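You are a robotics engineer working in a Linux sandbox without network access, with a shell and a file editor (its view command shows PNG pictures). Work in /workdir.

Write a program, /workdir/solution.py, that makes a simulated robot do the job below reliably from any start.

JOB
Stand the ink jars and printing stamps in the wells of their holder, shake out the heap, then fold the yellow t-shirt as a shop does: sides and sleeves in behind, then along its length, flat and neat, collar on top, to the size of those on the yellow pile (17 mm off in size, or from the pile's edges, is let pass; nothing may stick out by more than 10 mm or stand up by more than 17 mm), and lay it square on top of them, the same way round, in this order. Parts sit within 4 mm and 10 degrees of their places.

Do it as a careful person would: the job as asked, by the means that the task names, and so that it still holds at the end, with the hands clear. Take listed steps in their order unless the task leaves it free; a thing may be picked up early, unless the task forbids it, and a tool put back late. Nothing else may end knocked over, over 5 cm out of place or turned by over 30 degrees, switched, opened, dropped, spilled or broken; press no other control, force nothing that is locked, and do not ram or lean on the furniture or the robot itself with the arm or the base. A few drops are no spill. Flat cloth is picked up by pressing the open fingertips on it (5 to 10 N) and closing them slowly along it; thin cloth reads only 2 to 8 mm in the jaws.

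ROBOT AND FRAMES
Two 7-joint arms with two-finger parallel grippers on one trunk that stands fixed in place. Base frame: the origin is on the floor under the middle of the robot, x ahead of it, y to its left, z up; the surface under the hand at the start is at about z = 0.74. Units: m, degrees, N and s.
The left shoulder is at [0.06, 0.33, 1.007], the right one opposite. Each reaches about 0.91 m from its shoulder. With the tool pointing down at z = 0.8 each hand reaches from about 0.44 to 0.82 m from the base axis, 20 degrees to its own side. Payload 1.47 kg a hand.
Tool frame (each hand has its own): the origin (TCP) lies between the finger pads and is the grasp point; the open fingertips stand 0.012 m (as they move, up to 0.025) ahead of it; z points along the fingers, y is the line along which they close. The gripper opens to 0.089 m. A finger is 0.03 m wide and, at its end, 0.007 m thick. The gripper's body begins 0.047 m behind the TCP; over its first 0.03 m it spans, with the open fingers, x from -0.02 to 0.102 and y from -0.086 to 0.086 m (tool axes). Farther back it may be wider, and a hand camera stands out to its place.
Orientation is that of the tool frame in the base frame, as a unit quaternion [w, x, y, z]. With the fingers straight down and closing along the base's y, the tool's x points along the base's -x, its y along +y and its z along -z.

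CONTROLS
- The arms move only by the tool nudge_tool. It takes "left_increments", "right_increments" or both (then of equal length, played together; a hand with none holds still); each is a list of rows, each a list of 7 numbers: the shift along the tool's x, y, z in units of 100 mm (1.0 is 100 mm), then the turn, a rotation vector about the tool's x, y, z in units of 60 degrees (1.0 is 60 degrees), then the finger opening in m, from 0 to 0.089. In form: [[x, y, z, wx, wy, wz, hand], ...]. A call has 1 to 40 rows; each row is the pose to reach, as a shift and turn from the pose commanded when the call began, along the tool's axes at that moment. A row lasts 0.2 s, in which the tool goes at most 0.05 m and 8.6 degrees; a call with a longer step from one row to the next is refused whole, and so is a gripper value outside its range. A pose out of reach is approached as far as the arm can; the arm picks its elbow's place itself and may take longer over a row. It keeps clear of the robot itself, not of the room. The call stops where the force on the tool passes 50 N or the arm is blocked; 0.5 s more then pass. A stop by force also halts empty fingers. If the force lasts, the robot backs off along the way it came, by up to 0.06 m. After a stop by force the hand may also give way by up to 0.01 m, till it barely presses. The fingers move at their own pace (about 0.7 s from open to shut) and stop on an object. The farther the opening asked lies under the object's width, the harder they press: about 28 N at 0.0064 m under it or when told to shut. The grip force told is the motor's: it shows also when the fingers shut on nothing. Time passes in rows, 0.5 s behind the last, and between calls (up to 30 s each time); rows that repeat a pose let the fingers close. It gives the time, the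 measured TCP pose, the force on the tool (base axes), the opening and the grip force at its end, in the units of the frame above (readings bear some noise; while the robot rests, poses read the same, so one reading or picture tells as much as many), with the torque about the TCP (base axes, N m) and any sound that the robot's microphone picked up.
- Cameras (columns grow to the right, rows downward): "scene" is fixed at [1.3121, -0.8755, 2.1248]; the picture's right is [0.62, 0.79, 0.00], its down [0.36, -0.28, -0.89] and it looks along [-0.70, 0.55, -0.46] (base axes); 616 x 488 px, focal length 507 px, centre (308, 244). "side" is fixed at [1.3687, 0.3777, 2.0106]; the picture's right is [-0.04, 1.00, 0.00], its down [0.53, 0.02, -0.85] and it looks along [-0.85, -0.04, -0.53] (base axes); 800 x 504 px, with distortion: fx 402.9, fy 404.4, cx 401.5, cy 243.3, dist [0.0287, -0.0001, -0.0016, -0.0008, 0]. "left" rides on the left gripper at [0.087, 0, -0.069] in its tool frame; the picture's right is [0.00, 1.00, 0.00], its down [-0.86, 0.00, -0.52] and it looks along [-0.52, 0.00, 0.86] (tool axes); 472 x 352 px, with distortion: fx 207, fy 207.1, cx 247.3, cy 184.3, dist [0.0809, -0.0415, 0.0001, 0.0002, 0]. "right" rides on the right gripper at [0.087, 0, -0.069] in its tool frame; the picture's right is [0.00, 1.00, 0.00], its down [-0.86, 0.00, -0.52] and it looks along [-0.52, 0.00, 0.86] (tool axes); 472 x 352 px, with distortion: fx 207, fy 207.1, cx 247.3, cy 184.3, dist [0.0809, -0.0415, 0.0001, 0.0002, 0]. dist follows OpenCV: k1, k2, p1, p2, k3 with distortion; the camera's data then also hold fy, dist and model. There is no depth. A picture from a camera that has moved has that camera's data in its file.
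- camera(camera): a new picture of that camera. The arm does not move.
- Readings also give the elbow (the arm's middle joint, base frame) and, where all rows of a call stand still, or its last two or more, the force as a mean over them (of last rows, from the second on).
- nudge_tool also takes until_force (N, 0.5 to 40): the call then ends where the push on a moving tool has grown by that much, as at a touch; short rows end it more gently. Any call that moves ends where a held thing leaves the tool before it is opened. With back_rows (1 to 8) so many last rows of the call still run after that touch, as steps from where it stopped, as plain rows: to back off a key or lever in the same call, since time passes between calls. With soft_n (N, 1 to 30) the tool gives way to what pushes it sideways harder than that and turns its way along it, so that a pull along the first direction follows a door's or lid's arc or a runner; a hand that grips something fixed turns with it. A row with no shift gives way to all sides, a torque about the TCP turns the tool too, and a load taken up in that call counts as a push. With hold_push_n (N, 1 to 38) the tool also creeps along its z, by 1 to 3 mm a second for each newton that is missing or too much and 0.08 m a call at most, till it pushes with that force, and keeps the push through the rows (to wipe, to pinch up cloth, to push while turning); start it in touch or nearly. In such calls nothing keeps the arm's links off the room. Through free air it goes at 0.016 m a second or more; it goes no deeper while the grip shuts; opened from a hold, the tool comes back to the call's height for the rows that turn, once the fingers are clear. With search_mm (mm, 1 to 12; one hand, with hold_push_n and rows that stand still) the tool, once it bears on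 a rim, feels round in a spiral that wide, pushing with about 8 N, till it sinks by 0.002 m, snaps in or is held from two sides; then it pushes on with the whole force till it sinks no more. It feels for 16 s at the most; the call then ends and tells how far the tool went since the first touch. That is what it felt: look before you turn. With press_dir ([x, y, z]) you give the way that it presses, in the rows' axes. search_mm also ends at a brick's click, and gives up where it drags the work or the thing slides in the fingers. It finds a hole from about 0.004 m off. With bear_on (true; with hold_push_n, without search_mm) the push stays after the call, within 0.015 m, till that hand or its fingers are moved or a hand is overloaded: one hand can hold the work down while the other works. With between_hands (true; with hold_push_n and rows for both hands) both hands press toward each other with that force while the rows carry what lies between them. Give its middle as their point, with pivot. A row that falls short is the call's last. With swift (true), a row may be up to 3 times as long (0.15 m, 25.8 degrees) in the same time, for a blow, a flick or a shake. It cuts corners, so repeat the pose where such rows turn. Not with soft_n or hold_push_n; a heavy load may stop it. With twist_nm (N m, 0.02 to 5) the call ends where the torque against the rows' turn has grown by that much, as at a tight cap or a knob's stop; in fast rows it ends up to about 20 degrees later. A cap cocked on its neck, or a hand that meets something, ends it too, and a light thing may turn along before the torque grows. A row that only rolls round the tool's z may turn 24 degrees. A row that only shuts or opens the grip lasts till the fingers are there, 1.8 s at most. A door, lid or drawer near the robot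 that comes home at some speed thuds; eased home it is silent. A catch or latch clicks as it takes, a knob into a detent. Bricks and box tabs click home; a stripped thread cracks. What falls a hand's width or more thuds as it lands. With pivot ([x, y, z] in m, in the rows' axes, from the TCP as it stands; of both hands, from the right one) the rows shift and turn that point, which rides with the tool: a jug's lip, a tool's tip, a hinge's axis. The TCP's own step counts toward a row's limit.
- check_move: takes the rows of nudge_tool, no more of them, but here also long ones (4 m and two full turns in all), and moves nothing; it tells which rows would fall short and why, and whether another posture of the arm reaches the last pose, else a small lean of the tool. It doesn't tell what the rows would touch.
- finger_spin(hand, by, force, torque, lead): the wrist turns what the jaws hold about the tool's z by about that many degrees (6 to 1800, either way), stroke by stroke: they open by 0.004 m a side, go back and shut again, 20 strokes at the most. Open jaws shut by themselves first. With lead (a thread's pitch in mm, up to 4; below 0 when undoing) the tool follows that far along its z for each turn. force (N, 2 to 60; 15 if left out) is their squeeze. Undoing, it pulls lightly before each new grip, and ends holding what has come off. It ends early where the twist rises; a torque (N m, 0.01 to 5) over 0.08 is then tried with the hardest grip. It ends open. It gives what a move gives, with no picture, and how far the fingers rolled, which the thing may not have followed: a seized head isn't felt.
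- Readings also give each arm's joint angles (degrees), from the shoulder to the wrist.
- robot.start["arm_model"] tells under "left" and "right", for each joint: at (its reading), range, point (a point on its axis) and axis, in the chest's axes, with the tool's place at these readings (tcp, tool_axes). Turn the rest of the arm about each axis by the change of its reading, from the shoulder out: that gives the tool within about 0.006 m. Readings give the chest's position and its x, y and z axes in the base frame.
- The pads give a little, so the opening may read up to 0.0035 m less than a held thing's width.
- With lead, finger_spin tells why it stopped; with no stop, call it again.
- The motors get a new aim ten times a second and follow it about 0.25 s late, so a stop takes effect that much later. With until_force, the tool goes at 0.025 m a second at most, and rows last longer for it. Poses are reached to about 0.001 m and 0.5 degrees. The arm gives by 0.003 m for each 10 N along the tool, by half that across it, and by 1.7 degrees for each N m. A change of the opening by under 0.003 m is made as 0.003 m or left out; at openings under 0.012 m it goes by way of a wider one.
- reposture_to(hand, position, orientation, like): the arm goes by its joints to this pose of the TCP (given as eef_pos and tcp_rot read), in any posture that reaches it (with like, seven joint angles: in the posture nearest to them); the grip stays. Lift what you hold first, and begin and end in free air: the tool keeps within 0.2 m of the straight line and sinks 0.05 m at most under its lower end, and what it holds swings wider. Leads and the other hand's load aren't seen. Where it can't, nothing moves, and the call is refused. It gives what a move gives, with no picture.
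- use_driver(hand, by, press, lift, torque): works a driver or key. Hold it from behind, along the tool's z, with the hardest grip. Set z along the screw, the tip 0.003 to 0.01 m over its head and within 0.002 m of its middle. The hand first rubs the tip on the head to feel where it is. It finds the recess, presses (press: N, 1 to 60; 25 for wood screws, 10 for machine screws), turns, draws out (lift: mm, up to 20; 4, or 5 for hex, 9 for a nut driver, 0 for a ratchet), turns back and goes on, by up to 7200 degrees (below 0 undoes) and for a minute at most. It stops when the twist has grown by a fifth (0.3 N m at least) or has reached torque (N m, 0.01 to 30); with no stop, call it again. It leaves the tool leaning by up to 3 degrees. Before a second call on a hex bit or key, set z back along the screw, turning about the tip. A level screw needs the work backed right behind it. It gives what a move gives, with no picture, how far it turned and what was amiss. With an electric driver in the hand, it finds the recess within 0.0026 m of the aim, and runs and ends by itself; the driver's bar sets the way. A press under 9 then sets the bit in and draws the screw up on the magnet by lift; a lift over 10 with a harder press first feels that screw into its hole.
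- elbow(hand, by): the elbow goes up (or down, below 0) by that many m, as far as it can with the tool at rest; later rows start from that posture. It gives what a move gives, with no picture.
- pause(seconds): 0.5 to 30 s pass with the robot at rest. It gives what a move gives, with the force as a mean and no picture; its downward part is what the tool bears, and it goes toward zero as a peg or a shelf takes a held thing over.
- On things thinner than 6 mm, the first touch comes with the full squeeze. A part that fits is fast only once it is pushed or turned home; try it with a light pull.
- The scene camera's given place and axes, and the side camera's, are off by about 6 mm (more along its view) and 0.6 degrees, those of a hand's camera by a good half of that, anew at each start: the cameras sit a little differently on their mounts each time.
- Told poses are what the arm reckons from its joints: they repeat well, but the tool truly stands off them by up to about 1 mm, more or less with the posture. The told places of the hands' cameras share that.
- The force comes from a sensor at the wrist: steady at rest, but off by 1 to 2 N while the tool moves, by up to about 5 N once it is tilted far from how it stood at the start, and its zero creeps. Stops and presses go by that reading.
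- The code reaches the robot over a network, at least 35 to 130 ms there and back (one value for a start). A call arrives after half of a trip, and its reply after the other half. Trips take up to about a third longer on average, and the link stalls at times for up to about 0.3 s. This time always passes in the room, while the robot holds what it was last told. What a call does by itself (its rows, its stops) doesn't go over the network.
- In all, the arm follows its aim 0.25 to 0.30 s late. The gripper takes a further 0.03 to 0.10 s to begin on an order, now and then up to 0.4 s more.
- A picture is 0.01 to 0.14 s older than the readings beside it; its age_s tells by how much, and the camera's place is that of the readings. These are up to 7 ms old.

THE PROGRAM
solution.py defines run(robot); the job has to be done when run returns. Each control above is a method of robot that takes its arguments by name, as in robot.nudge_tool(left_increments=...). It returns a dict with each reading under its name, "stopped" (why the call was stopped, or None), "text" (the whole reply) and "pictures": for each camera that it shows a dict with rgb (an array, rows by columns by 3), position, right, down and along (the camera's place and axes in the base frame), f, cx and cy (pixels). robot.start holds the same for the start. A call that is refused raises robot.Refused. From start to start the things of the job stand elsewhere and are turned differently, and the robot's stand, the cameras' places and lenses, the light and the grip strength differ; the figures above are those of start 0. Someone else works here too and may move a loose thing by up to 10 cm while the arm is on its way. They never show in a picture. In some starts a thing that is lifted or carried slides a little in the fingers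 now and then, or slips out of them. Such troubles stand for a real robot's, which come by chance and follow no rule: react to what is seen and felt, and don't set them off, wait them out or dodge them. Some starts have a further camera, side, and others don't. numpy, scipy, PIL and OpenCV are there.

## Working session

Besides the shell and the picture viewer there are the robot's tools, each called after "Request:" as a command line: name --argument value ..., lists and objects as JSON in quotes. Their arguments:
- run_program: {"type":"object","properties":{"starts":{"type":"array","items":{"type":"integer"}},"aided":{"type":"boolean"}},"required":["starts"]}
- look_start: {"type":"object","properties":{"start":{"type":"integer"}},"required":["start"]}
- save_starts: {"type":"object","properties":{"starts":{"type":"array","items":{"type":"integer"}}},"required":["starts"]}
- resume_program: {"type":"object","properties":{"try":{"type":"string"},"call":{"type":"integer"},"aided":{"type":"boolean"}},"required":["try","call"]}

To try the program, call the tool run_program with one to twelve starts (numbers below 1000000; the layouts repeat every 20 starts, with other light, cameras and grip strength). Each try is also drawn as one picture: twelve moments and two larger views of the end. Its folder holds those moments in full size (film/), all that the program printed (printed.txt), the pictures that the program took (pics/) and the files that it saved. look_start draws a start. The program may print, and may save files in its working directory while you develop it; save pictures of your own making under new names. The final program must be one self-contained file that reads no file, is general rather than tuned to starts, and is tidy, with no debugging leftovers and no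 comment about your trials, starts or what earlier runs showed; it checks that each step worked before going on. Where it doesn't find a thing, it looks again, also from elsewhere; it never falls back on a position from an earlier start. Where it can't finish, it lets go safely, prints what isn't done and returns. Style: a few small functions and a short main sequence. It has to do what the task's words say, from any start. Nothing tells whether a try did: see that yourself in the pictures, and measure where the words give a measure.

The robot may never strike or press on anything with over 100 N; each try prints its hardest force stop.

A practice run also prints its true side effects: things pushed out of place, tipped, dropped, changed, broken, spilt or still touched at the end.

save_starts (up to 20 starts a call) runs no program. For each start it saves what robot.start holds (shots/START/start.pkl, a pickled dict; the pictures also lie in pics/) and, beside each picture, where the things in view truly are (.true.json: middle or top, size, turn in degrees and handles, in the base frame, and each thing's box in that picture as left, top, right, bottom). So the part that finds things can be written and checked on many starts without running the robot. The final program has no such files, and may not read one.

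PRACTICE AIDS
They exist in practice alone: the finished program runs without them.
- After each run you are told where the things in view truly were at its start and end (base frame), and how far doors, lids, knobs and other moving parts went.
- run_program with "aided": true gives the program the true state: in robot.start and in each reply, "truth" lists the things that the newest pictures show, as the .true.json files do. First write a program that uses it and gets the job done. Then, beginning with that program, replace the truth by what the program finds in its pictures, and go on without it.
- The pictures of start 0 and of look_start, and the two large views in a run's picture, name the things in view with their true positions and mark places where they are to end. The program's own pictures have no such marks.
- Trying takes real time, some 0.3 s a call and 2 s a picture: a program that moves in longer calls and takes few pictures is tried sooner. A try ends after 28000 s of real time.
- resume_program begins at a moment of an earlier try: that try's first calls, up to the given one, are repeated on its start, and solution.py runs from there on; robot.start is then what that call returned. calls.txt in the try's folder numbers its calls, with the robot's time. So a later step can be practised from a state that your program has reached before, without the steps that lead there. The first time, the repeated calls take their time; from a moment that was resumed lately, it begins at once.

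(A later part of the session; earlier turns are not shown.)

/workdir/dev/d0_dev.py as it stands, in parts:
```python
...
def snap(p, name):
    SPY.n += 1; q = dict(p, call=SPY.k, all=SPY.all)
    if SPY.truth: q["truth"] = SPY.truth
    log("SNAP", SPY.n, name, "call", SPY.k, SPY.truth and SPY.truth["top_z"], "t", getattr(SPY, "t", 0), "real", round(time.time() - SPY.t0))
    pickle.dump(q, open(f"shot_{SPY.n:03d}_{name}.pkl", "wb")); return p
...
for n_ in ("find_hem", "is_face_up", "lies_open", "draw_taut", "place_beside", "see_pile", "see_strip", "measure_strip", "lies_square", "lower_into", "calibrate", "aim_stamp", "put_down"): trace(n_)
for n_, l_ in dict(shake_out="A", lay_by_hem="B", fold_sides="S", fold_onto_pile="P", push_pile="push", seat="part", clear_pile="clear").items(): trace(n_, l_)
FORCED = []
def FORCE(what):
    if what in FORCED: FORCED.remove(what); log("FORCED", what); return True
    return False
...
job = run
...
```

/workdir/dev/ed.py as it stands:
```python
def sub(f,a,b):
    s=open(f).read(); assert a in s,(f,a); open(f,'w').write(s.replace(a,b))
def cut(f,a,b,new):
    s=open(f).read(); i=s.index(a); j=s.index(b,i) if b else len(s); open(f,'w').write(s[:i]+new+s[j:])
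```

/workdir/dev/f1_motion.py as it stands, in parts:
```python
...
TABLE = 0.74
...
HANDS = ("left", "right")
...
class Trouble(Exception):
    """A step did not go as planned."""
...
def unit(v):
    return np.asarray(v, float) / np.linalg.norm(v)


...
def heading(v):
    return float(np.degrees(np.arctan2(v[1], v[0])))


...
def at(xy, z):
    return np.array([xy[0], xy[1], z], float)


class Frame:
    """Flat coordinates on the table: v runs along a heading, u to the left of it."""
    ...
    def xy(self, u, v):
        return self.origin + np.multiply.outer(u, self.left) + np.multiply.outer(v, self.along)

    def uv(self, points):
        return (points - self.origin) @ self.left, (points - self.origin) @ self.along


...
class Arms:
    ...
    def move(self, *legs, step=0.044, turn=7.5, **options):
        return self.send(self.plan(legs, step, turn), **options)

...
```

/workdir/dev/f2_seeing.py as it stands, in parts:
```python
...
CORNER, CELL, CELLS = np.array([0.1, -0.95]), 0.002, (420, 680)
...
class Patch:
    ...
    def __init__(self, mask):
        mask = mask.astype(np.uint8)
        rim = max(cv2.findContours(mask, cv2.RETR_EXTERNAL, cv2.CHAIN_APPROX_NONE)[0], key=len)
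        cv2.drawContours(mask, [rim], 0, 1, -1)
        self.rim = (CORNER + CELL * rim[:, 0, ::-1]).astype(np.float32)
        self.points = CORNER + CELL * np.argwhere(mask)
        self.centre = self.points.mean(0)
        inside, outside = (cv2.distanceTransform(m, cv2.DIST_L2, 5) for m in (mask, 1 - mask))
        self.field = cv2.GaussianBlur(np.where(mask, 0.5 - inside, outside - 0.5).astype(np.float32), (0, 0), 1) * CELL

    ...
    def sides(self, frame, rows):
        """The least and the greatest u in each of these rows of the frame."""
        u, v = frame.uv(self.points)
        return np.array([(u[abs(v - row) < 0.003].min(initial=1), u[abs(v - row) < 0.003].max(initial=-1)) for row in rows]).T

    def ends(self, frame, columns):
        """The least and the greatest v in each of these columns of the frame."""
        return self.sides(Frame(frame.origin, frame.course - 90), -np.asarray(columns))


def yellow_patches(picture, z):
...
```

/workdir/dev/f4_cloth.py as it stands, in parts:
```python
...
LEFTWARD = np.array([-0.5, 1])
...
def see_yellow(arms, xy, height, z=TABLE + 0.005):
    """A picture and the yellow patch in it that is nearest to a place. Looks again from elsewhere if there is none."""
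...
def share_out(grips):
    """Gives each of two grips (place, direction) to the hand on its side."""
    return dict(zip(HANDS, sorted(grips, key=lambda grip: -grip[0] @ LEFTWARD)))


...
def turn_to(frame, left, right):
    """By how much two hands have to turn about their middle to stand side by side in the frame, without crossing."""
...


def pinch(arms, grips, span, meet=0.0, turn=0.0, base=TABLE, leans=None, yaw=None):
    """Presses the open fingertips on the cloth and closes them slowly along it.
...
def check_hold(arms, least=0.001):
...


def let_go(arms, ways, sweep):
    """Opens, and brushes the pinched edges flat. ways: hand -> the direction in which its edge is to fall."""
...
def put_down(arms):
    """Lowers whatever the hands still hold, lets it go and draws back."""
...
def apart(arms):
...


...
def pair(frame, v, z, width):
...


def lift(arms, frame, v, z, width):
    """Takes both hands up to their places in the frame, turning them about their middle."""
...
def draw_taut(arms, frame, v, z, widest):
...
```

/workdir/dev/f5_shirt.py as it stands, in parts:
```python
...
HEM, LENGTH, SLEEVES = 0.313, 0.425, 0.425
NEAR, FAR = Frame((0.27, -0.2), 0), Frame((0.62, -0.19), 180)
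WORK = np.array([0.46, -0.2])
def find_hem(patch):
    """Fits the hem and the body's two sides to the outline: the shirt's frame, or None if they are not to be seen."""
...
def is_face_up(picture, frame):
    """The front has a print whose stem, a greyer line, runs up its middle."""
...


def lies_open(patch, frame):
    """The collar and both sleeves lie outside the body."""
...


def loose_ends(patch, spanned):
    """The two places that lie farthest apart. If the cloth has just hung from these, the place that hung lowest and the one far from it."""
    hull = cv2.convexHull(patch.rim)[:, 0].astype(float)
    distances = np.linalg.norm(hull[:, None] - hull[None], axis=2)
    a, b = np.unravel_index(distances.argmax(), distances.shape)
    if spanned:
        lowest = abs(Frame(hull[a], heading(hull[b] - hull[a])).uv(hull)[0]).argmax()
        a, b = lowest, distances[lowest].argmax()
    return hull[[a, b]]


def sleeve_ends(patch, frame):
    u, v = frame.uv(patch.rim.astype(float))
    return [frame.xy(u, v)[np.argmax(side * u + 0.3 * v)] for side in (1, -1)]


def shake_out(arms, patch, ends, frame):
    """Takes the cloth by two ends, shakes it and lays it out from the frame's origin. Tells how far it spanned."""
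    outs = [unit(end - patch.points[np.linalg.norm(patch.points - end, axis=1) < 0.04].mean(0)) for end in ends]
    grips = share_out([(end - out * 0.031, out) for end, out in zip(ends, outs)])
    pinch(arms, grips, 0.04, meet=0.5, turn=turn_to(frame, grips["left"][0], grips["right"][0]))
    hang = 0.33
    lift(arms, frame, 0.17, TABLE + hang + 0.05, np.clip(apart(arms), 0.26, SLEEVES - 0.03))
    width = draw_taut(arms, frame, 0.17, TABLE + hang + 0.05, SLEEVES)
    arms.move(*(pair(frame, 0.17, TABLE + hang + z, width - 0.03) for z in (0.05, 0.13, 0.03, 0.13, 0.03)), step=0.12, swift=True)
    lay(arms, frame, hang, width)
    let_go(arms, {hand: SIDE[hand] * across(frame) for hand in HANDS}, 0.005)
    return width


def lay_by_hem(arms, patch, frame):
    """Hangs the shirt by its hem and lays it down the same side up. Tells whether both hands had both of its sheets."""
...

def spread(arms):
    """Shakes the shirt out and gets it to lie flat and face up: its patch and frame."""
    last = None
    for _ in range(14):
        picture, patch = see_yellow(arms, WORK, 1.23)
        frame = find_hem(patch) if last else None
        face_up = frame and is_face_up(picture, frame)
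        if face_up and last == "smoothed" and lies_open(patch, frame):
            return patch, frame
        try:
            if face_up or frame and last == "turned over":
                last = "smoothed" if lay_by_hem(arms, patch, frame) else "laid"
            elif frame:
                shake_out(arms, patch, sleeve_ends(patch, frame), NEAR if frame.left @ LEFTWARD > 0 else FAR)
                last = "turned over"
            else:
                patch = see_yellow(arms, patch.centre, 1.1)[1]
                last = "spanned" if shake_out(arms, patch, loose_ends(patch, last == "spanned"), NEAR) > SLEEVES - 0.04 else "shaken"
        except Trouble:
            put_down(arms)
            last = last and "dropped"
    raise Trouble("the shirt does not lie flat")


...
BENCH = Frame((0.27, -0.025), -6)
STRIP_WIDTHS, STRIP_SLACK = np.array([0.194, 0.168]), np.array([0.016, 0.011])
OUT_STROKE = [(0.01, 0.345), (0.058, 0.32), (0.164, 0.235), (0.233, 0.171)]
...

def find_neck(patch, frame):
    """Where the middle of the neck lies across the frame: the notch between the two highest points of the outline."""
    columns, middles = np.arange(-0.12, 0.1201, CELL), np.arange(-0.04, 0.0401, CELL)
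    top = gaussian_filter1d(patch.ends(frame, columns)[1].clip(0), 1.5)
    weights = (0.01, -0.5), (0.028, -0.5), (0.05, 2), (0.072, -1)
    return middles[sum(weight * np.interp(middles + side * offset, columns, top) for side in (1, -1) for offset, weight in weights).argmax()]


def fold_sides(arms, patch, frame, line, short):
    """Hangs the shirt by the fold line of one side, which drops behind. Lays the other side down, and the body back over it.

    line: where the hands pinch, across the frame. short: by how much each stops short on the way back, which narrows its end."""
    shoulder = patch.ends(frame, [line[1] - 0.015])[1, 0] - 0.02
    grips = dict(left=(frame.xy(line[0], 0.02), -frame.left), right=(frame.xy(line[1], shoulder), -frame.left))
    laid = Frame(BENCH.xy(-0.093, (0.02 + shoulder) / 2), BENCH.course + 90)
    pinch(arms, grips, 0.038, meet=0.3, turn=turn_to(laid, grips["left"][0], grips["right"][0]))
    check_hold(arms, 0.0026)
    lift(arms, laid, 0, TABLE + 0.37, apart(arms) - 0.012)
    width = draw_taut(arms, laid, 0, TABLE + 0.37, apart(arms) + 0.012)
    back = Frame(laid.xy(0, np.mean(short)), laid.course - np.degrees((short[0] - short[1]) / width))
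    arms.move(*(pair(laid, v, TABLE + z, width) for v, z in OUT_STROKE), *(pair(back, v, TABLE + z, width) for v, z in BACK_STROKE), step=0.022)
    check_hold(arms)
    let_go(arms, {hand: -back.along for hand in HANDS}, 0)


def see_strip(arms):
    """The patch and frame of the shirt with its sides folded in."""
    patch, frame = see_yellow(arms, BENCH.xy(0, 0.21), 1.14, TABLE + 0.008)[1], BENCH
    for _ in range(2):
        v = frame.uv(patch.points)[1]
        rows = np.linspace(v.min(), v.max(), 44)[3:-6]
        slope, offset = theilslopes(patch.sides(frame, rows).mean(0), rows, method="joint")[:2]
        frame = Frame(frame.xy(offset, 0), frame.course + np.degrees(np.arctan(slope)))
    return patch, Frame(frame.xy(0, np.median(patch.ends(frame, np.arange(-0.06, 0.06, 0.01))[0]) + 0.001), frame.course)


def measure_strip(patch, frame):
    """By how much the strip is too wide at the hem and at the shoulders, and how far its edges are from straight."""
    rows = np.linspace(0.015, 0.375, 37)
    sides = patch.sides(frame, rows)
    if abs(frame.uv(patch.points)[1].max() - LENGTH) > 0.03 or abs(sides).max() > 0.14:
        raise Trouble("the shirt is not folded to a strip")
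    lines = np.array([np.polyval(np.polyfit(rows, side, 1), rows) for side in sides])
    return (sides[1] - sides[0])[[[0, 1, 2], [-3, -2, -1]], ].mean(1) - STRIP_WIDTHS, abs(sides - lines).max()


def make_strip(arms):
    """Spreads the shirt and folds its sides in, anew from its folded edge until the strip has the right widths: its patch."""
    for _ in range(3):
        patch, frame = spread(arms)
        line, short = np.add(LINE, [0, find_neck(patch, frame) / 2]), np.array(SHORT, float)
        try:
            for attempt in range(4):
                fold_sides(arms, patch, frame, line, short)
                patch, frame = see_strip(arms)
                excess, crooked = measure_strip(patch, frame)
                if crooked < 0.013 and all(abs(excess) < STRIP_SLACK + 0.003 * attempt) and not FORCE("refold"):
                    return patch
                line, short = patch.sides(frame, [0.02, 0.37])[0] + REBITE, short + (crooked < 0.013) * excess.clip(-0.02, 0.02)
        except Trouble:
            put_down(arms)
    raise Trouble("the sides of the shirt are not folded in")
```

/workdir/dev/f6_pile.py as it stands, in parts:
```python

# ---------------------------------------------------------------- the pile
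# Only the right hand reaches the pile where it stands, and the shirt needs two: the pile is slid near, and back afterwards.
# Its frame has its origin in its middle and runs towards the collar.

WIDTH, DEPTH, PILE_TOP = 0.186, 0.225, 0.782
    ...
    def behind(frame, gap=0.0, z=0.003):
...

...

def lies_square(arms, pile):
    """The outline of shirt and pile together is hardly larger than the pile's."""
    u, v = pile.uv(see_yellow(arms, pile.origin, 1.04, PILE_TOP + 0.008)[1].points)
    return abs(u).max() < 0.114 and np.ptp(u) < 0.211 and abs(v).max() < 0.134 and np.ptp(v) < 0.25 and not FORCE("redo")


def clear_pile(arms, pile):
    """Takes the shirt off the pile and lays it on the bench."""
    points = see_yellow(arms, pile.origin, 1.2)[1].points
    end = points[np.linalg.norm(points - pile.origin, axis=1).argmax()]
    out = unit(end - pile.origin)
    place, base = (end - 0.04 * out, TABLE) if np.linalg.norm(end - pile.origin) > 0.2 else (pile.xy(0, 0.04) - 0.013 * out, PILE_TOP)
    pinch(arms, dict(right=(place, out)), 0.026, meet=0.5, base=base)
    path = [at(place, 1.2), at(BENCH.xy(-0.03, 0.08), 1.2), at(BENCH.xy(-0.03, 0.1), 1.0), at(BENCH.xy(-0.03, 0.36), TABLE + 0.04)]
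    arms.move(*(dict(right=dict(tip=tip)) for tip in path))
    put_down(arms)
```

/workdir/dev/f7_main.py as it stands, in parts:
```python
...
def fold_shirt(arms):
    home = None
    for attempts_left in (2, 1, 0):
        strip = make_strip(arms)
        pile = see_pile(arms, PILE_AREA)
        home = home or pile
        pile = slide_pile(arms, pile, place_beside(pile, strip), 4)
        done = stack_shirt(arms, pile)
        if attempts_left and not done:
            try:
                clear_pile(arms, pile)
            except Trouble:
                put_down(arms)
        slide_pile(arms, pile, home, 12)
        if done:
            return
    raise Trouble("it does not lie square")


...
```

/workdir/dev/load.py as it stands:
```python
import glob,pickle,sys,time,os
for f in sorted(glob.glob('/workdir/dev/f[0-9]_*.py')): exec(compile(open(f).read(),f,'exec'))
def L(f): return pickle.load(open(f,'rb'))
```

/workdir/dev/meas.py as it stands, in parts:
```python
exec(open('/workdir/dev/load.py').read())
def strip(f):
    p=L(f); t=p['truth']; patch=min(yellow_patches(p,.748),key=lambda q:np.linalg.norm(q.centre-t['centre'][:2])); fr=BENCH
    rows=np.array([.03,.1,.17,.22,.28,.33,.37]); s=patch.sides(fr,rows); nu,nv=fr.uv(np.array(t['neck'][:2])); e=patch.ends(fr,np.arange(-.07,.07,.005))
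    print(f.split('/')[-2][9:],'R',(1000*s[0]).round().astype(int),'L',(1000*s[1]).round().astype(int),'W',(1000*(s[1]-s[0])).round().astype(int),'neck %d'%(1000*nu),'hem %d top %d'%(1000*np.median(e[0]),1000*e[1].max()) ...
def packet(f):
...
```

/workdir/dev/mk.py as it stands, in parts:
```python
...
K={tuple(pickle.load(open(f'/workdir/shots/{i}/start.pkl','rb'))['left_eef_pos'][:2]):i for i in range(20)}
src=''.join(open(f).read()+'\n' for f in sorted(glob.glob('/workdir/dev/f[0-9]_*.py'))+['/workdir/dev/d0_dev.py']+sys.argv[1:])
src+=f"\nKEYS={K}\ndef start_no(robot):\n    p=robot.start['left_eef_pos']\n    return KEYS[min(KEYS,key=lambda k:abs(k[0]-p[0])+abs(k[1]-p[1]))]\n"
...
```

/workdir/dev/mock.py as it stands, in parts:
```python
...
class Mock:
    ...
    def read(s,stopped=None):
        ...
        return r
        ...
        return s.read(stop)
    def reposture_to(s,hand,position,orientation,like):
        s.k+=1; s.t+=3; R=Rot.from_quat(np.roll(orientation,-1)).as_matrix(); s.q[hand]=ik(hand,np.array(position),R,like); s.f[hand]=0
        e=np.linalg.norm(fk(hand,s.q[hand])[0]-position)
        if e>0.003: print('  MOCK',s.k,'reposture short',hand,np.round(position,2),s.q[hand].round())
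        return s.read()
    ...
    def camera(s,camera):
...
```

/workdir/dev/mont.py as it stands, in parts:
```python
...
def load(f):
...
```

View /tmp/p.png

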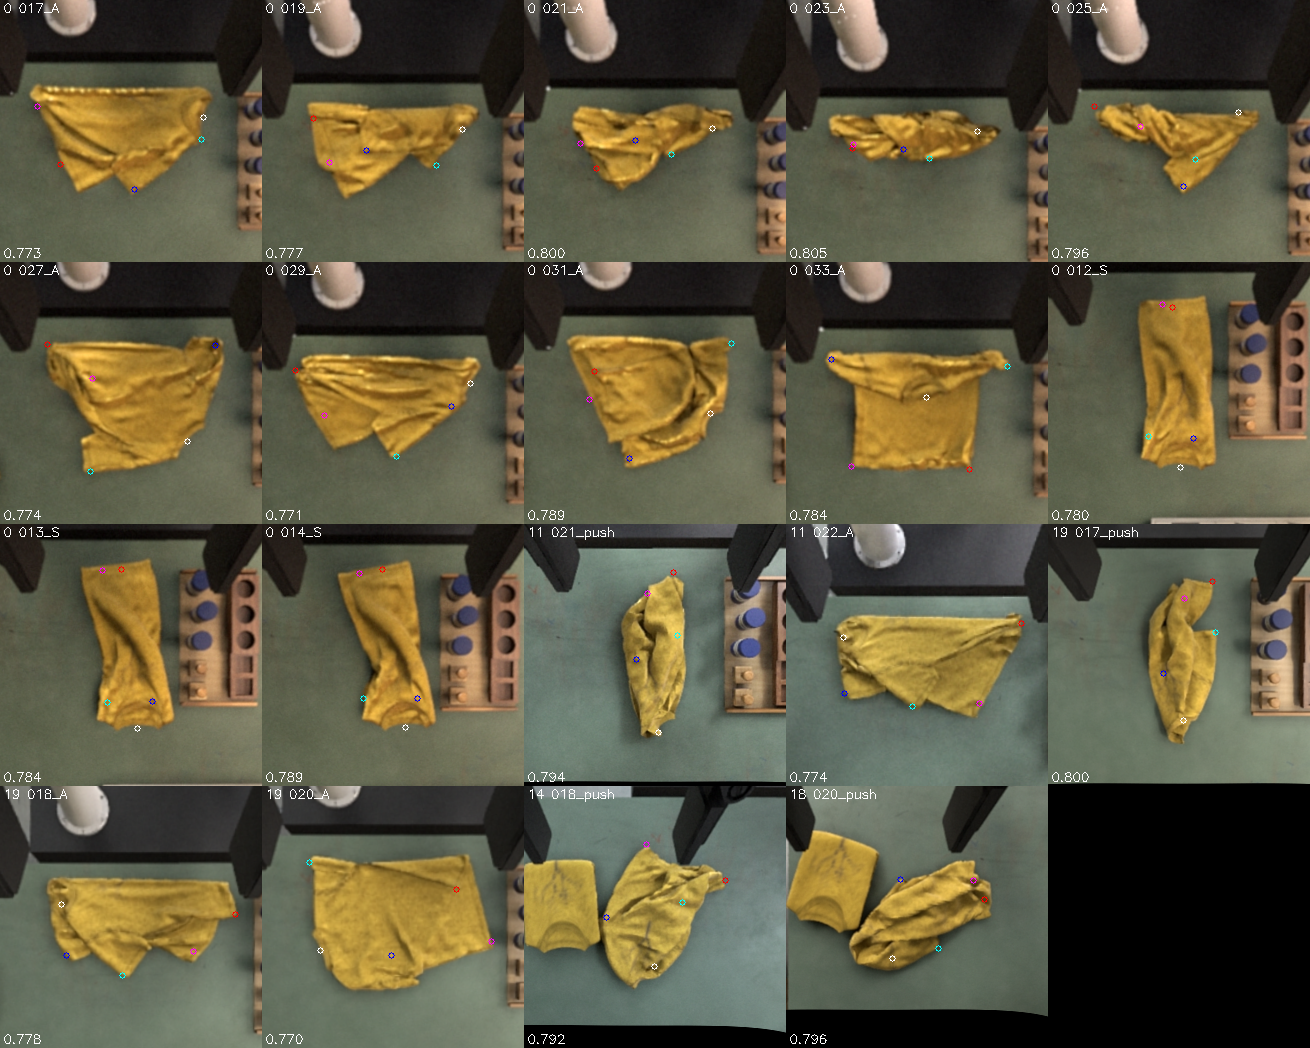

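```bash
cd /workdir; for s in 14 18 11; do sed -n '/lies_square False/,/SNAP.*push/p' runs/019_start$s/log.txt | cut -c1-130 | sed -E 's/ T\[.*//' | sed -n '4,15p'; done; cat dev/ed.py; cat dev/m5.py | head -70
```

```text
SNAP 16 P call 117 0.812 t 260.5 real 1232
  [118 2s t=262.2 ] R[0.4885,-0.279,0.8915] g0.0889 F[0.3,0.2,0.2]
  [119 1s t=263.2 ] R[0.4883,-0.2792,0.8478] g0.0257 F[0.0,0.2,0.3]
  [120 8s t=264.6 ] R[0.4888,-0.2787,0.8139] g0.0261 F[-3.4,0.1,12.1]
  [121 9s t=265.4 ] R[0.4885,-0.2788,0.8143] g0.0257 F[-2.4,0.5,9.2]
  [122 68s t=272.0 ] R[0.4895,-0.2784,0.8142] g0.0023 F[-0.4,-0.4,6.0]
  [123 46s t=278.5 ] R[0.623,-0.0932,0.7995] g0.0023 F[-0.6,0.5,-0.1]
  [124 6s t=279.7 ] L[0.36,0.4003,1.0203] g0.0597 F[0.1,-0.2,0.4]
  [125 7s t=281.3 ] R[0.6237,-0.092,0.905] g0.0324 F[0.0,0.2,-0.1]
put_down None
  [126 3s t=284.7 ] R[0.4332,-0.1524,0.9068] g0.0324 F[0.0,0.3,0.0]
  [127 1s t=285.9 ] R[0.4335,-0.1541,0.8295] g0.0889 F[-0.4,0.4,0.1]
SNAP 18 P call 151 0.812 t 345.9 real 1657
  [152 2s t=348.1 ] R[0.5376,-0.2565,0.8919] g0.0888 F[0.2,0.1,0.1]
  [153 1s t=349.2 ] R[0.5372,-0.2563,0.8464] g0.0256 F[0.7,-0.8,-0.3]
  [154 7s t=350.6 ] R[0.5387,-0.2564,0.8138] g0.026 F[-1.5,-0.3,8.3]
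  [155 45s t=357.3 ] R[0.5391,-0.2564,0.8131] g0.0044 F[0.7,0.6,6.2]
  [156 36s t=364.1 ] R[0.623,-0.0932,0.7997] g0.0024 F[0.5,-0.2,-0.4]
  [157 5s t=365.3 ] L[0.3605,0.3998,1.0211] g0.0596 F[-0.4,0.2,0.0]
  [158 2s t=367.0 ] R[0.6224,-0.0936,0.9047] g0.0324 F[0.6,-0.1,-0.3]
put_down None
  [159 2s t=368.7 ] R[0.4716,-0.138,0.9065] g0.0324 F[0.7,-0.1,-0.1]
  [160 1s t=369.9 ] R[0.4716,-0.1386,0.8295] g0.0888 F[0.3,0.3,0.0]
  [161 11s t=373.0 ] R[0.4737,-0.1418,0.7663] g0.0888 F[0.0,0.1,0.4]
SNAP 18 P call 148 0.811 t 330.2 real 1639
  [149 2s t=331.9 ] R[0.5288,-0.2894,0.892] g0.0888 F[-0.1,0.3,0.0]
  [150 2s t=333.6 ] R[0.5299,-0.2921,0.8467] g0.0255 F[0.1,0.1,0.0]
  [151 7s t=335.0 ] R[0.5308,-0.2904,0.8142] g0.0261 F[-2.9,-0.2,10.4]
  [152 6s t=335.8 ] R[0.5308,-0.2905,0.8144] g0.0261 F[-2.3,0.2,9.5]
  [153 6s t=336.6 ] R[0.5306,-0.2906,0.8146] g0.0255 F[-1.8,0.4,7.6]
  [154 51s t=343.2 ] R[0.5312,-0.2908,0.8143] g0.0036 F[-0.2,-0.4,5.7]
  [155 40s t=349.9 ] R[0.6223,-0.091,0.8034] g0.0024 F[-0.6,0.2,0.0]
  [156 9s t=351.9 ] L[0.3598,0.3995,1.0206] g0.06 F[0.1,0.1,0.3]
  [157 4s t=353.5 ] R[0.6227,-0.0909,0.9051] g0.0324 F[0.1,0.2,0.2]
put_down None
  [158 3s t=357.1 ] R[0.4433,-0.1849,0.9071] g0.0324 F[0.1,0.4,0.3]
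def sub(f,a,b):
    s=open(f).read(); assert a in s,(f,a); open(f,'w').write(s.replace(a,b))
def cut(f,a,b,new):
    s=open(f).read(); i=s.index(a); j=s.index(b,i) if b else len(s); open(f,'w').write(s[:i]+new+s[j:])
import sys,os; sys.path[:0]=['/workdir/dev','/workdir']
from mock import *
import solution as S
os.makedirs('/tmp/m',exist_ok=True); os.chdir('/tmp/m')
def place(P,o,head,z=0.745):
    a=base.ray(head); s=base.ray(head+90); return np.array([[*(np.array(o)+u*s+v*a),z] for u,v in P])
half=[(.155,0),(.155,.26),(.20,.245),(.245,.337),(.16,.385),(.05,.425),(.02,.41)]
full=half+[(-u,v) for u,v in half[::-1]]
Ash=[(.155,0),(.155,.245),(.25,.26),(.25,.3),(-.25,.3),(-.25,.26),(-.155,.245),(-.155,0)]
PILE=[(.092,-.11),(.092,.095),(.05,.11),(0,.095),(-.05,.11),(-.092,.095),(-.092,-.11)]
PILES=[(.643,-.699,-16),(.593,-.759,-1),(.489,-.662,-22),(.657,-.641,-12),(.529,-.639,28),(.594,-.614,-31),(.449,-.675,-18),(.657,-.69,18),(.556,-.661,32),(.69,-.718,-16),(.45,-.6,14),(.596,-.623,-28),(.69,-.61,-31),(.451,-.678,-16),(.46,-.76,34)]
class Sc:
    def __init__(s,k): s.k=k; s.shakes=0; s.st='heap'; s.pile=S.Frame(PILES[k][:2],PILES[k][2]); s.up=k%2==0
    def held(s,h,p): return .007
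    def show(s):
        if S.LAST[0] in 'ABFSP': s.st=S.LAST[0]
        st=s.st; B=S.BENCH
        P,o,hd={'heap':([(0,0),(.09,.11),(0,.24),(-.1,.1)],(.385,-.255),121),'A':(Ash,(.56,-.2),180) if s.k%2==0 or s.shakes<2 else (Ash,(.33,-.19),0),'B':(full,(.705,-.154),190) if s.k%2==0 else (full,(.27,-.109),-10),
          'F':([(min(u,.094),w) for u,w in full],B.origin,B.course),'S':([(np.clip(u,-.094,.094),w) for u,w in full],B.origin,B.course),'P':(PILE,s.pile.origin,s.pile.course)}[st]
        return [(place(P,o,hd),(150,115,25)),(place(PILE,s.pile.origin,s.pile.course,0.775),(150,115,25))],[]
S.calibrate=S.find_holder=S.seat_parts=lambda *a:None
S.is_face_up=lambda *a: sc.up or sc.shakes>1
_so=S.shake_out
def so(*a): r=_so(*a); sc.shakes+=1; return r
S.shake_out=so
S.HOOK=lambda *a:0
_pp=S.push_pile
def pp(arms,a,b,s): _pp(arms,a,b,s); sc.pile=b; print('  push',S.show(a),S.show(b))
S.push_pile=pp
S.STRIP_SLACK=np.array([.05,.05]); S.VARS={}
for k in map(int,sys.argv[1:]):
    print('case',k); open('log.txt','w'); sc=Sc(k); m=Mock([2,7,10][k%3],sc); S.run(m); print('  time',round(m.t)); os.system(r'grep -A12 -e Trace log.txt | grep -v "^  \[" ; grep -e TROUBLE log.txt')
```

```bash
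cd /workdir; cat > /tmp/a.py <<'E'
exec(open('/workdir/dev/load.py').read())
for f in sorted(glob.glob('/workdir/runs/019_start*/shot_*_[AB].pkl')):
    p=L(f); t=p.get('truth')
    if not t or p['position'][2]<1.3: continue
    patch=min(yellow_patches(p,.745),key=lambda q:np.linalg.norm(q.centre-t['centre'][:2])); fr=find_hem(patch)
    h=np.array(t['own_corners'])[:2,:2]
    print(f[22:].replace('/shot','')[:-4],'%.3f'%(len(patch.points)*CELL**2), fr and '%d'%(1000*np.linalg.norm(fr.origin-h.mean(0))),end=' | ')
E
python3 /tmp/a.py
```

```text
t0_007_A 0.096 25 | t0_008_B 0.133 17 | t0_009_A 0.102 8 | t0_010_B 0.134 6 | t0_017_A 0.085 None | t0_019_A 0.063 None | t0_021_A 0.049 None | t0_023_A 0.040 None | t0_025_A 0.045 None | t0_027_A 0.105 None | t0_029_A 0.082 None | t0_031_A 0.096 None | t0_033_A 0.095 8 | t0_034_A 0.107 24 | t0_035_B 0.133 8 | t10_007_A 0.098 2 | t10_008_B 0.137 10 | t11_007_A 0.091 25 | t11_008_A 0.103 4 | t11_009_B 0.131 4 | t11_010_B 0.130 7 | t11_022_A 0.085 395 | t13_007_A 0.095 25 | t13_008_A 0.107 7 | t13_009_B 0.135 2 | t14_007_A 0.097 8 | t14_008_B 0.129 13 | t15_007_A 0.101 7 | t15_008_B 0.132 13 | t16_007_A 0.095 29 | t16_008_A 0.110 7 | t16_009_B 0.135 4 | t18_007_A 0.103 10 | t18_008_B 0.135 9 | t19_007_A 0.105 12 | t19_008_B 0.138 16 | t19_018_A 0.083 None | t19_020_A 0.117 46 | t19_021_A 0.095 22 | t19_022_B 0.131 15 | t4_007_A 0.093 3 | t4_008_B 0.130 12 | t6_007_A 0.089 31 | t6_008_A 0.107 6 | t6_009_B 0.133 3 | t7_007_A 0.105 2 | t7_008_B 0.134 10 | 
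```

```bash
cd /workdir/dev; cat > /tmp/e.py <<'E'
import sys; sys.path.insert(0,'/workdir/dev')
from ed import *
f='f4_cloth.py'
open(f,'a').write('''

def pull_out(arms, place, out, frame, base=TABLE):
    """Lifts the cloth by one place with the right hand, so that it hangs free, and draws it out along the frame."""
    pinch(arms, dict(right=(place - 0.013 * out, out)), 0.026, meet=0.5, base=base)
    path = [at(place, 1.24), at(frame.xy(0, 0.1), 1.24), at(frame.xy(0, 0.1), 1.09), at(frame.xy(0, 0.4), TABLE + 0.04)]
    arms.move(*(dict(right=dict(tip=tip)) for tip in path))
    check_hold(arms)
    put_down(arms)
''')
f='f5_shirt.py'
cut(f,'def loose_ends','def sleeve_ends','''def loose_ends(patch, spanned=False):
    """The two places that lie farthest apart. If the cloth has just hung from these, the nearer of them and the place that hung lowest."""
    hull = cv2.convexHull(patch.rim)[:, 0].astype(float)
    distances = np.linalg.norm(hull[:, None] - hull[None], axis=2)
    a, b = np.unravel_index(distances.argmax(), distances.shape)
    depths = abs(Frame(hull[a], heading(hull[b] - hull[a])).uv(hull)[0])
    if spanned and depths.max() > 0.18:
        a, b = depths.argmax(), min(a, b, key=distances[depths.argmax()].__getitem__)
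    return hull[[a, b]]


def outwards(patch, end):
    return unit(end - patch.points[np.linalg.norm(patch.points - end, axis=1) < 0.04].mean(0))


''')
sub(f,'''    outs = [unit(end - patch.points[np.linalg.norm(patch.points - end, axis=1) < 0.04].mean(0)) for end in ends]
    grips = share_out([(end - out * 0.031, out) for end, out in zip(ends, outs)])
''','''    grips = share_out([(end - 0.031 * outwards(patch, end), outwards(patch, end)) for end in ends])
''')
cut(f,'def spread','\n\n# ------','''def untangle(arms, patch):
    """Hangs the cloth by one end and lays it across the table, where both hands reach its ends."""
    end = min(loose_ends(patch), key=lambda end: np.linalg.norm(end - [0.5, -0.35]))
    pull_out(arms, end - 0.02 * outwards(patch, end), outwards(patch, end), Frame((0.42, -0.02), -90))


def spread(arms, last):
    """Shakes the shirt out and gets it to lie flat and face up: its patch and frame. last: what happened to it last."""
    for _ in range(30):
        picture, patch = see_yellow(arms, WORK, 1.23)
        frame = find_hem(patch) if last not in ("heaped", "tangled") else None
        face_up = frame and is_face_up(picture, frame)
        if face_up and last == "smoothed" and lies_open(patch, frame):
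            return patch, frame
        try:
            if face_up or frame and last == "turned over":
                last = "smoothed" if lay_by_hem(arms, patch, frame) else "laid"
            elif frame:
                shake_out(arms, patch, sleeve_ends(patch, frame), NEAR if frame.left @ LEFTWARD > 0 else FAR)
                last = "turned over"
            elif last == "tangled" or last in ("spanned", "shaken") and patch.area < 0.065:
                untangle(arms, patch)
                last = "heaped"
            else:
                patch = see_yellow(arms, patch.centre, 1.1)[1]
                last = "spanned" if shake_out(arms, patch, loose_ends(patch, last == "spanned"), NEAR) > SLEEVES - 0.04 else "shaken"
        except Trouble:
            put_down(arms)
            last = {"heaped": "missed", "tangled": "heaped", "missed": "tangled"}.get(last, "missed")
    raise Trouble("the shirt does not lie flat")
''')
sub('f2_seeing.py','self.centre = self.points.mean(0)','self.centre, self.area = self.points.mean(0), len(self.points) * CELL ** 2')
cut(f,'STRIP_WIDTHS, STRIP','\n\ndef find_neck','''STRIP_WIDTHS, STRIP_SLACK = np.array([0.19, 0.181, 0.174]), np.array([0.018, 0.014, 0.012])
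STROKE = [(0.01, 0.345, 0), (0.058, 0.32, 0.3), (0.164, 0.235, 0.8), (0.233, 0.171, 1), (0.19, 0.171, 0.55), (0.162, 0.136, 0.2), (0.075, 0.05, 0), (0.032, 0.022, 0), (0.012, 0.014, 0)]
LINE, FARTHER, REBITE = (-0.07, -0.064), (0, -0.037), (0.028, 0.028)
''')
cut(f,'def fold_sides','def see_strip','''def fold_sides(arms, patch, frame, line, farther):
    """Hangs the shirt by the fold line of one side, which drops behind. Lays the other side down, and the body back over it.

    line: where the hands pinch, across the frame. farther: how much farther each swings out, which widens its end by half that."""
    shoulder = patch.ends(frame, [line[1] - 0.015])[1, 0] - 0.02
    grips = dict(left=(frame.xy(line[0], 0.02), -frame.left), right=(frame.xy(line[1], shoulder), -frame.left))
    laid = Frame(BENCH.xy(-0.093, (0.02 + shoulder) / 2), BENCH.course + 90)
    pinch(arms, grips, 0.038, meet=0.3, turn=turn_to(laid, grips["left"][0], grips["right"][0]))
    check_hold(arms, 0.0026)
    lift(arms, laid, 0, TABLE + 0.37, apart(arms) - 0.012)
    width = draw_taut(arms, laid, 0, TABLE + 0.37, apart(arms) + 0.012)
    legs = [{hand: pair(laid, v + share * more, TABLE + z, width)[hand] for hand, more in zip(HANDS, farther)} for v, z, share in STROKE]
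    STROKE_MOVE(arms, legs)
    check_hold(arms)
    let_go(arms, {hand: -laid.along for hand in HANDS}, 0)


''')
cut(f,'def measure_strip',None,'''def measure_strip(patch, frame):
    """By how much the strip is too wide at the hem, in the middle and at the shoulders."""
    right, left = patch.sides(frame, np.linspace(0.015, 0.375, 37))
    if abs(frame.uv(patch.points)[1].max() - LENGTH) > 0.03 or max(-right.min(), left.max()) > 0.14:
        raise Trouble("the shirt is not folded to a strip")
    widths = left - right
    return np.array([widths[:5].mean(), widths[16:22].mean(), widths[-7:].max() - 0.002]) - STRIP_WIDTHS


def make_strip(arms):
    """Spreads the shirt and folds its sides in, once more from the folded edge if the widths are not right: the strip's patch."""
    for attempt in range(5):
        patch, frame = spread(arms, "tangled" if attempt else "heaped")
        line, farther = np.add(LINE, [0, find_neck(patch, frame) / 2]), np.array(FARTHER)
        try:
            for _ in range(2):
                fold_sides(arms, patch, frame, line, farther)
                patch, frame = see_strip(arms)
                excess = measure_strip(patch, frame)
                if all(abs(excess) < STRIP_SLACK + 0.002 * attempt) and not FORCE("refold"):
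                    return patch
                line, farther = patch.sides(frame, [0.02, 0.37])[0] + REBITE, farther - excess[::2].clip(-0.015, 0.015)
        except Trouble:
            put_down(arms)
    raise Trouble("the sides of the shirt are not folded in")
''')
f='f6_pile.py'
cut(f,'def lies_square',None,'''def lies_square(arms, pile):
    """Seen from right above each side, the outline of shirt and pile together is hardly larger than the pile's."""
    views = [pile.uv(see_yellow(arms, pile.xy(side * 0.1, 0.03), 1.04, PILE_TOP + 0.008)[1].points) for side in (1, -1)]
    left, right, v = views[0][0].max(), -views[1][0].min(), views[0][1]
    LOG("square", np.round([left, right, v.min(), v.max()], 3))
    return max(left, right) < 0.115 and left + right < 0.213 and abs(v).max() < 0.134 and np.ptp(v) < 0.25 and not FORCE("redo")


def clear_pile(arms, pile):
    """Takes the shirt off the pile and lays it on the bench."""
    patch = see_yellow(arms, pile.origin, 1.2)[1]
    end = patch.points[np.linalg.norm(patch.points - pile.origin, axis=1).argmax()]
    if np.linalg.norm(end - pile.origin) > 0.2:
        pull_out(arms, end - 0.025 * outwards(patch, end), outwards(patch, end), Frame((0.25, -0.005), 0))
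    else:
        pull_out(arms, pile.xy(0, 0.08), pile.along, Frame((0.25, -0.005), 0), PILE_TOP)
''')
sub('f7_main.py','strip = make_strip(arms)','strip = make_strip(arms, "heaped" if home is None else "tangled")')
sub('f5_shirt.py','def make_strip(arms):','def make_strip(arms, last):')
sub('f5_shirt.py','"tangled" if attempt else "heaped"','"tangled" if attempt else last')
sub('d0_dev.py','FORCED = []','''FORCED = []; LOG = log; PEEK = []
def STROKE_MOVE(arms, legs):
    k = 0
    for stop in PEEK:
        arms.move(*legs[k:stop], step=0.022); k = stop
        snap(SPY.camera(camera="left")["pictures"]["left"], "rawstroke%d" % stop)
    arms.move(*legs[k:], step=0.022)''')
sub('d0_dev.py','clear_pile="clear"','clear_pile="clear", untangle="U"')
E
python3 /tmp/e.py; cat > e14.py <<'E'
TAIL = [(0.075, 0.05, 0), (0.032, 0.022, 0), (0.012, 0.014, 0)]
V0 = dict(PEEK=[4, 6, 7])
V1 = dict(PEEK=[5, 7, 8], FARTHER=(0, -0.054), STROKE=[(0, .345, 0), (.04, .31, 0), (.115, .24, .1), (.19, .198, .5), (.25, .171, 1), (.2, .171, .55), (.162, .136, .15)] + TAIL)
V2 = dict(PEEK=[5, 7, 8], FARTHER=(0, -0.05), STROKE=[(0, .345, 0), (.04, .31, 0), (.115, .24, .1), (.18, .195, .5), (.26, .145, 1), (.195, .16, .5), (.14, .125, .1)] + TAIL)
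VARS = {16: dict(V0), 6: dict(V0), 7: dict(V0, FORCED=["refold"], REBITE=(.03, .034)), 15: dict(V0, FORCED=["redo"]),
        13: dict(V1), 19: dict(V1, FORCED=["refold"], REBITE=(.026, .034)), 11: dict(V1), 14: dict(V1, FORCED=["redo"]),
        0: dict(V2), 8: dict(V2, FORCED=["refold", "refold"]), 18: dict(V2, FORCED=["redo"]), 1: dict(V2)}
def body(spy, n):
    globals().update(VARS.get(n, {}))
    globals()["seat_parts"] = lambda *a: None
    sp, count = spread, [0]
    def spread_(*a):
        count[0] += 1; r = sp(*a)
        if count[0] > 1: raise SystemError("spread again")
        return r
    globals()["spread"] = spread_
    so = shake_out
    def so_(*a):
        if time.time() - spy.t0 > 2900: raise SystemError("time")
        return so(*a)
    globals()["shake_out"] = so_
    job(spy)
E
python3 mk.py e14.py; sed -i 's/S.STRIP_SLACK=np.array(\[.05,.05\]); S.VARS={}/S.STRIP_SLACK=np.array([.05,.05,.05]); S.VARS={}/' m5.py; python3 m5.py 0 1 2>&1 | tail -20
```

```text
Traceback (most recent call last):
  File "/workdir/solution.py", line 1098, in run
    try: body(spy, start_no(robot))
         ~~~~^^^^^^^^^^^^^^^^^^^^^^
  File "/workdir/solution.py", line 1123, in body
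    job(spy)
    ~~~^^^^^
  File "/workdir/solution.py", line 1017, in run
    step(arms)
    ~~~~^^^^^^
  File "/workdir/solution.py", line 997, in fold_shirt
    strip = make_strip(arms, "heaped" if home is None else "tangled")
  File "/workdir/solution.py", line 830, in make_strip
case 0
  push F(0.6451,-0.6995,-15.9) F(0.5719,-0.3412,39.1)
  push F(0.5734,-0.3399,39.1) F(0.6451,-0.6995,-15.9)
  time 214
case 1
EXC SystemError('spread again')
  time 112
```

```bash
cd /workdir/dev; grep -v '^  \[' /tmp/m/log.txt | grep -v SNAP | head -20 | cut -c1-150
```

```text
draw_taut 0.375
shake_out 0.375
find_hem F(0.5630,-0.1999,180.0)
draw_taut 0.402
shake_out 0.402
find_hem F(0.3256,-0.1891,359.9)
lay_by_hem True
find_hem F(0.2670,-0.1086,350.2)
lies_open True
Traceback (most recent call last):
  File "/workdir/solution.py", line 1098, in run
    try: body(spy, start_no(robot))
         ~~~~^^^^^^^^^^^^^^^^^^^^^^
  File "/workdir/solution.py", line 1123, in body
    job(spy)
    ~~~^^^^^
  File "/workdir/solution.py", line 1017, in run
    step(arms)
    ~~~~^^^^^^
  File "/workdir/solution.py", line 997, in fold_shirt
```

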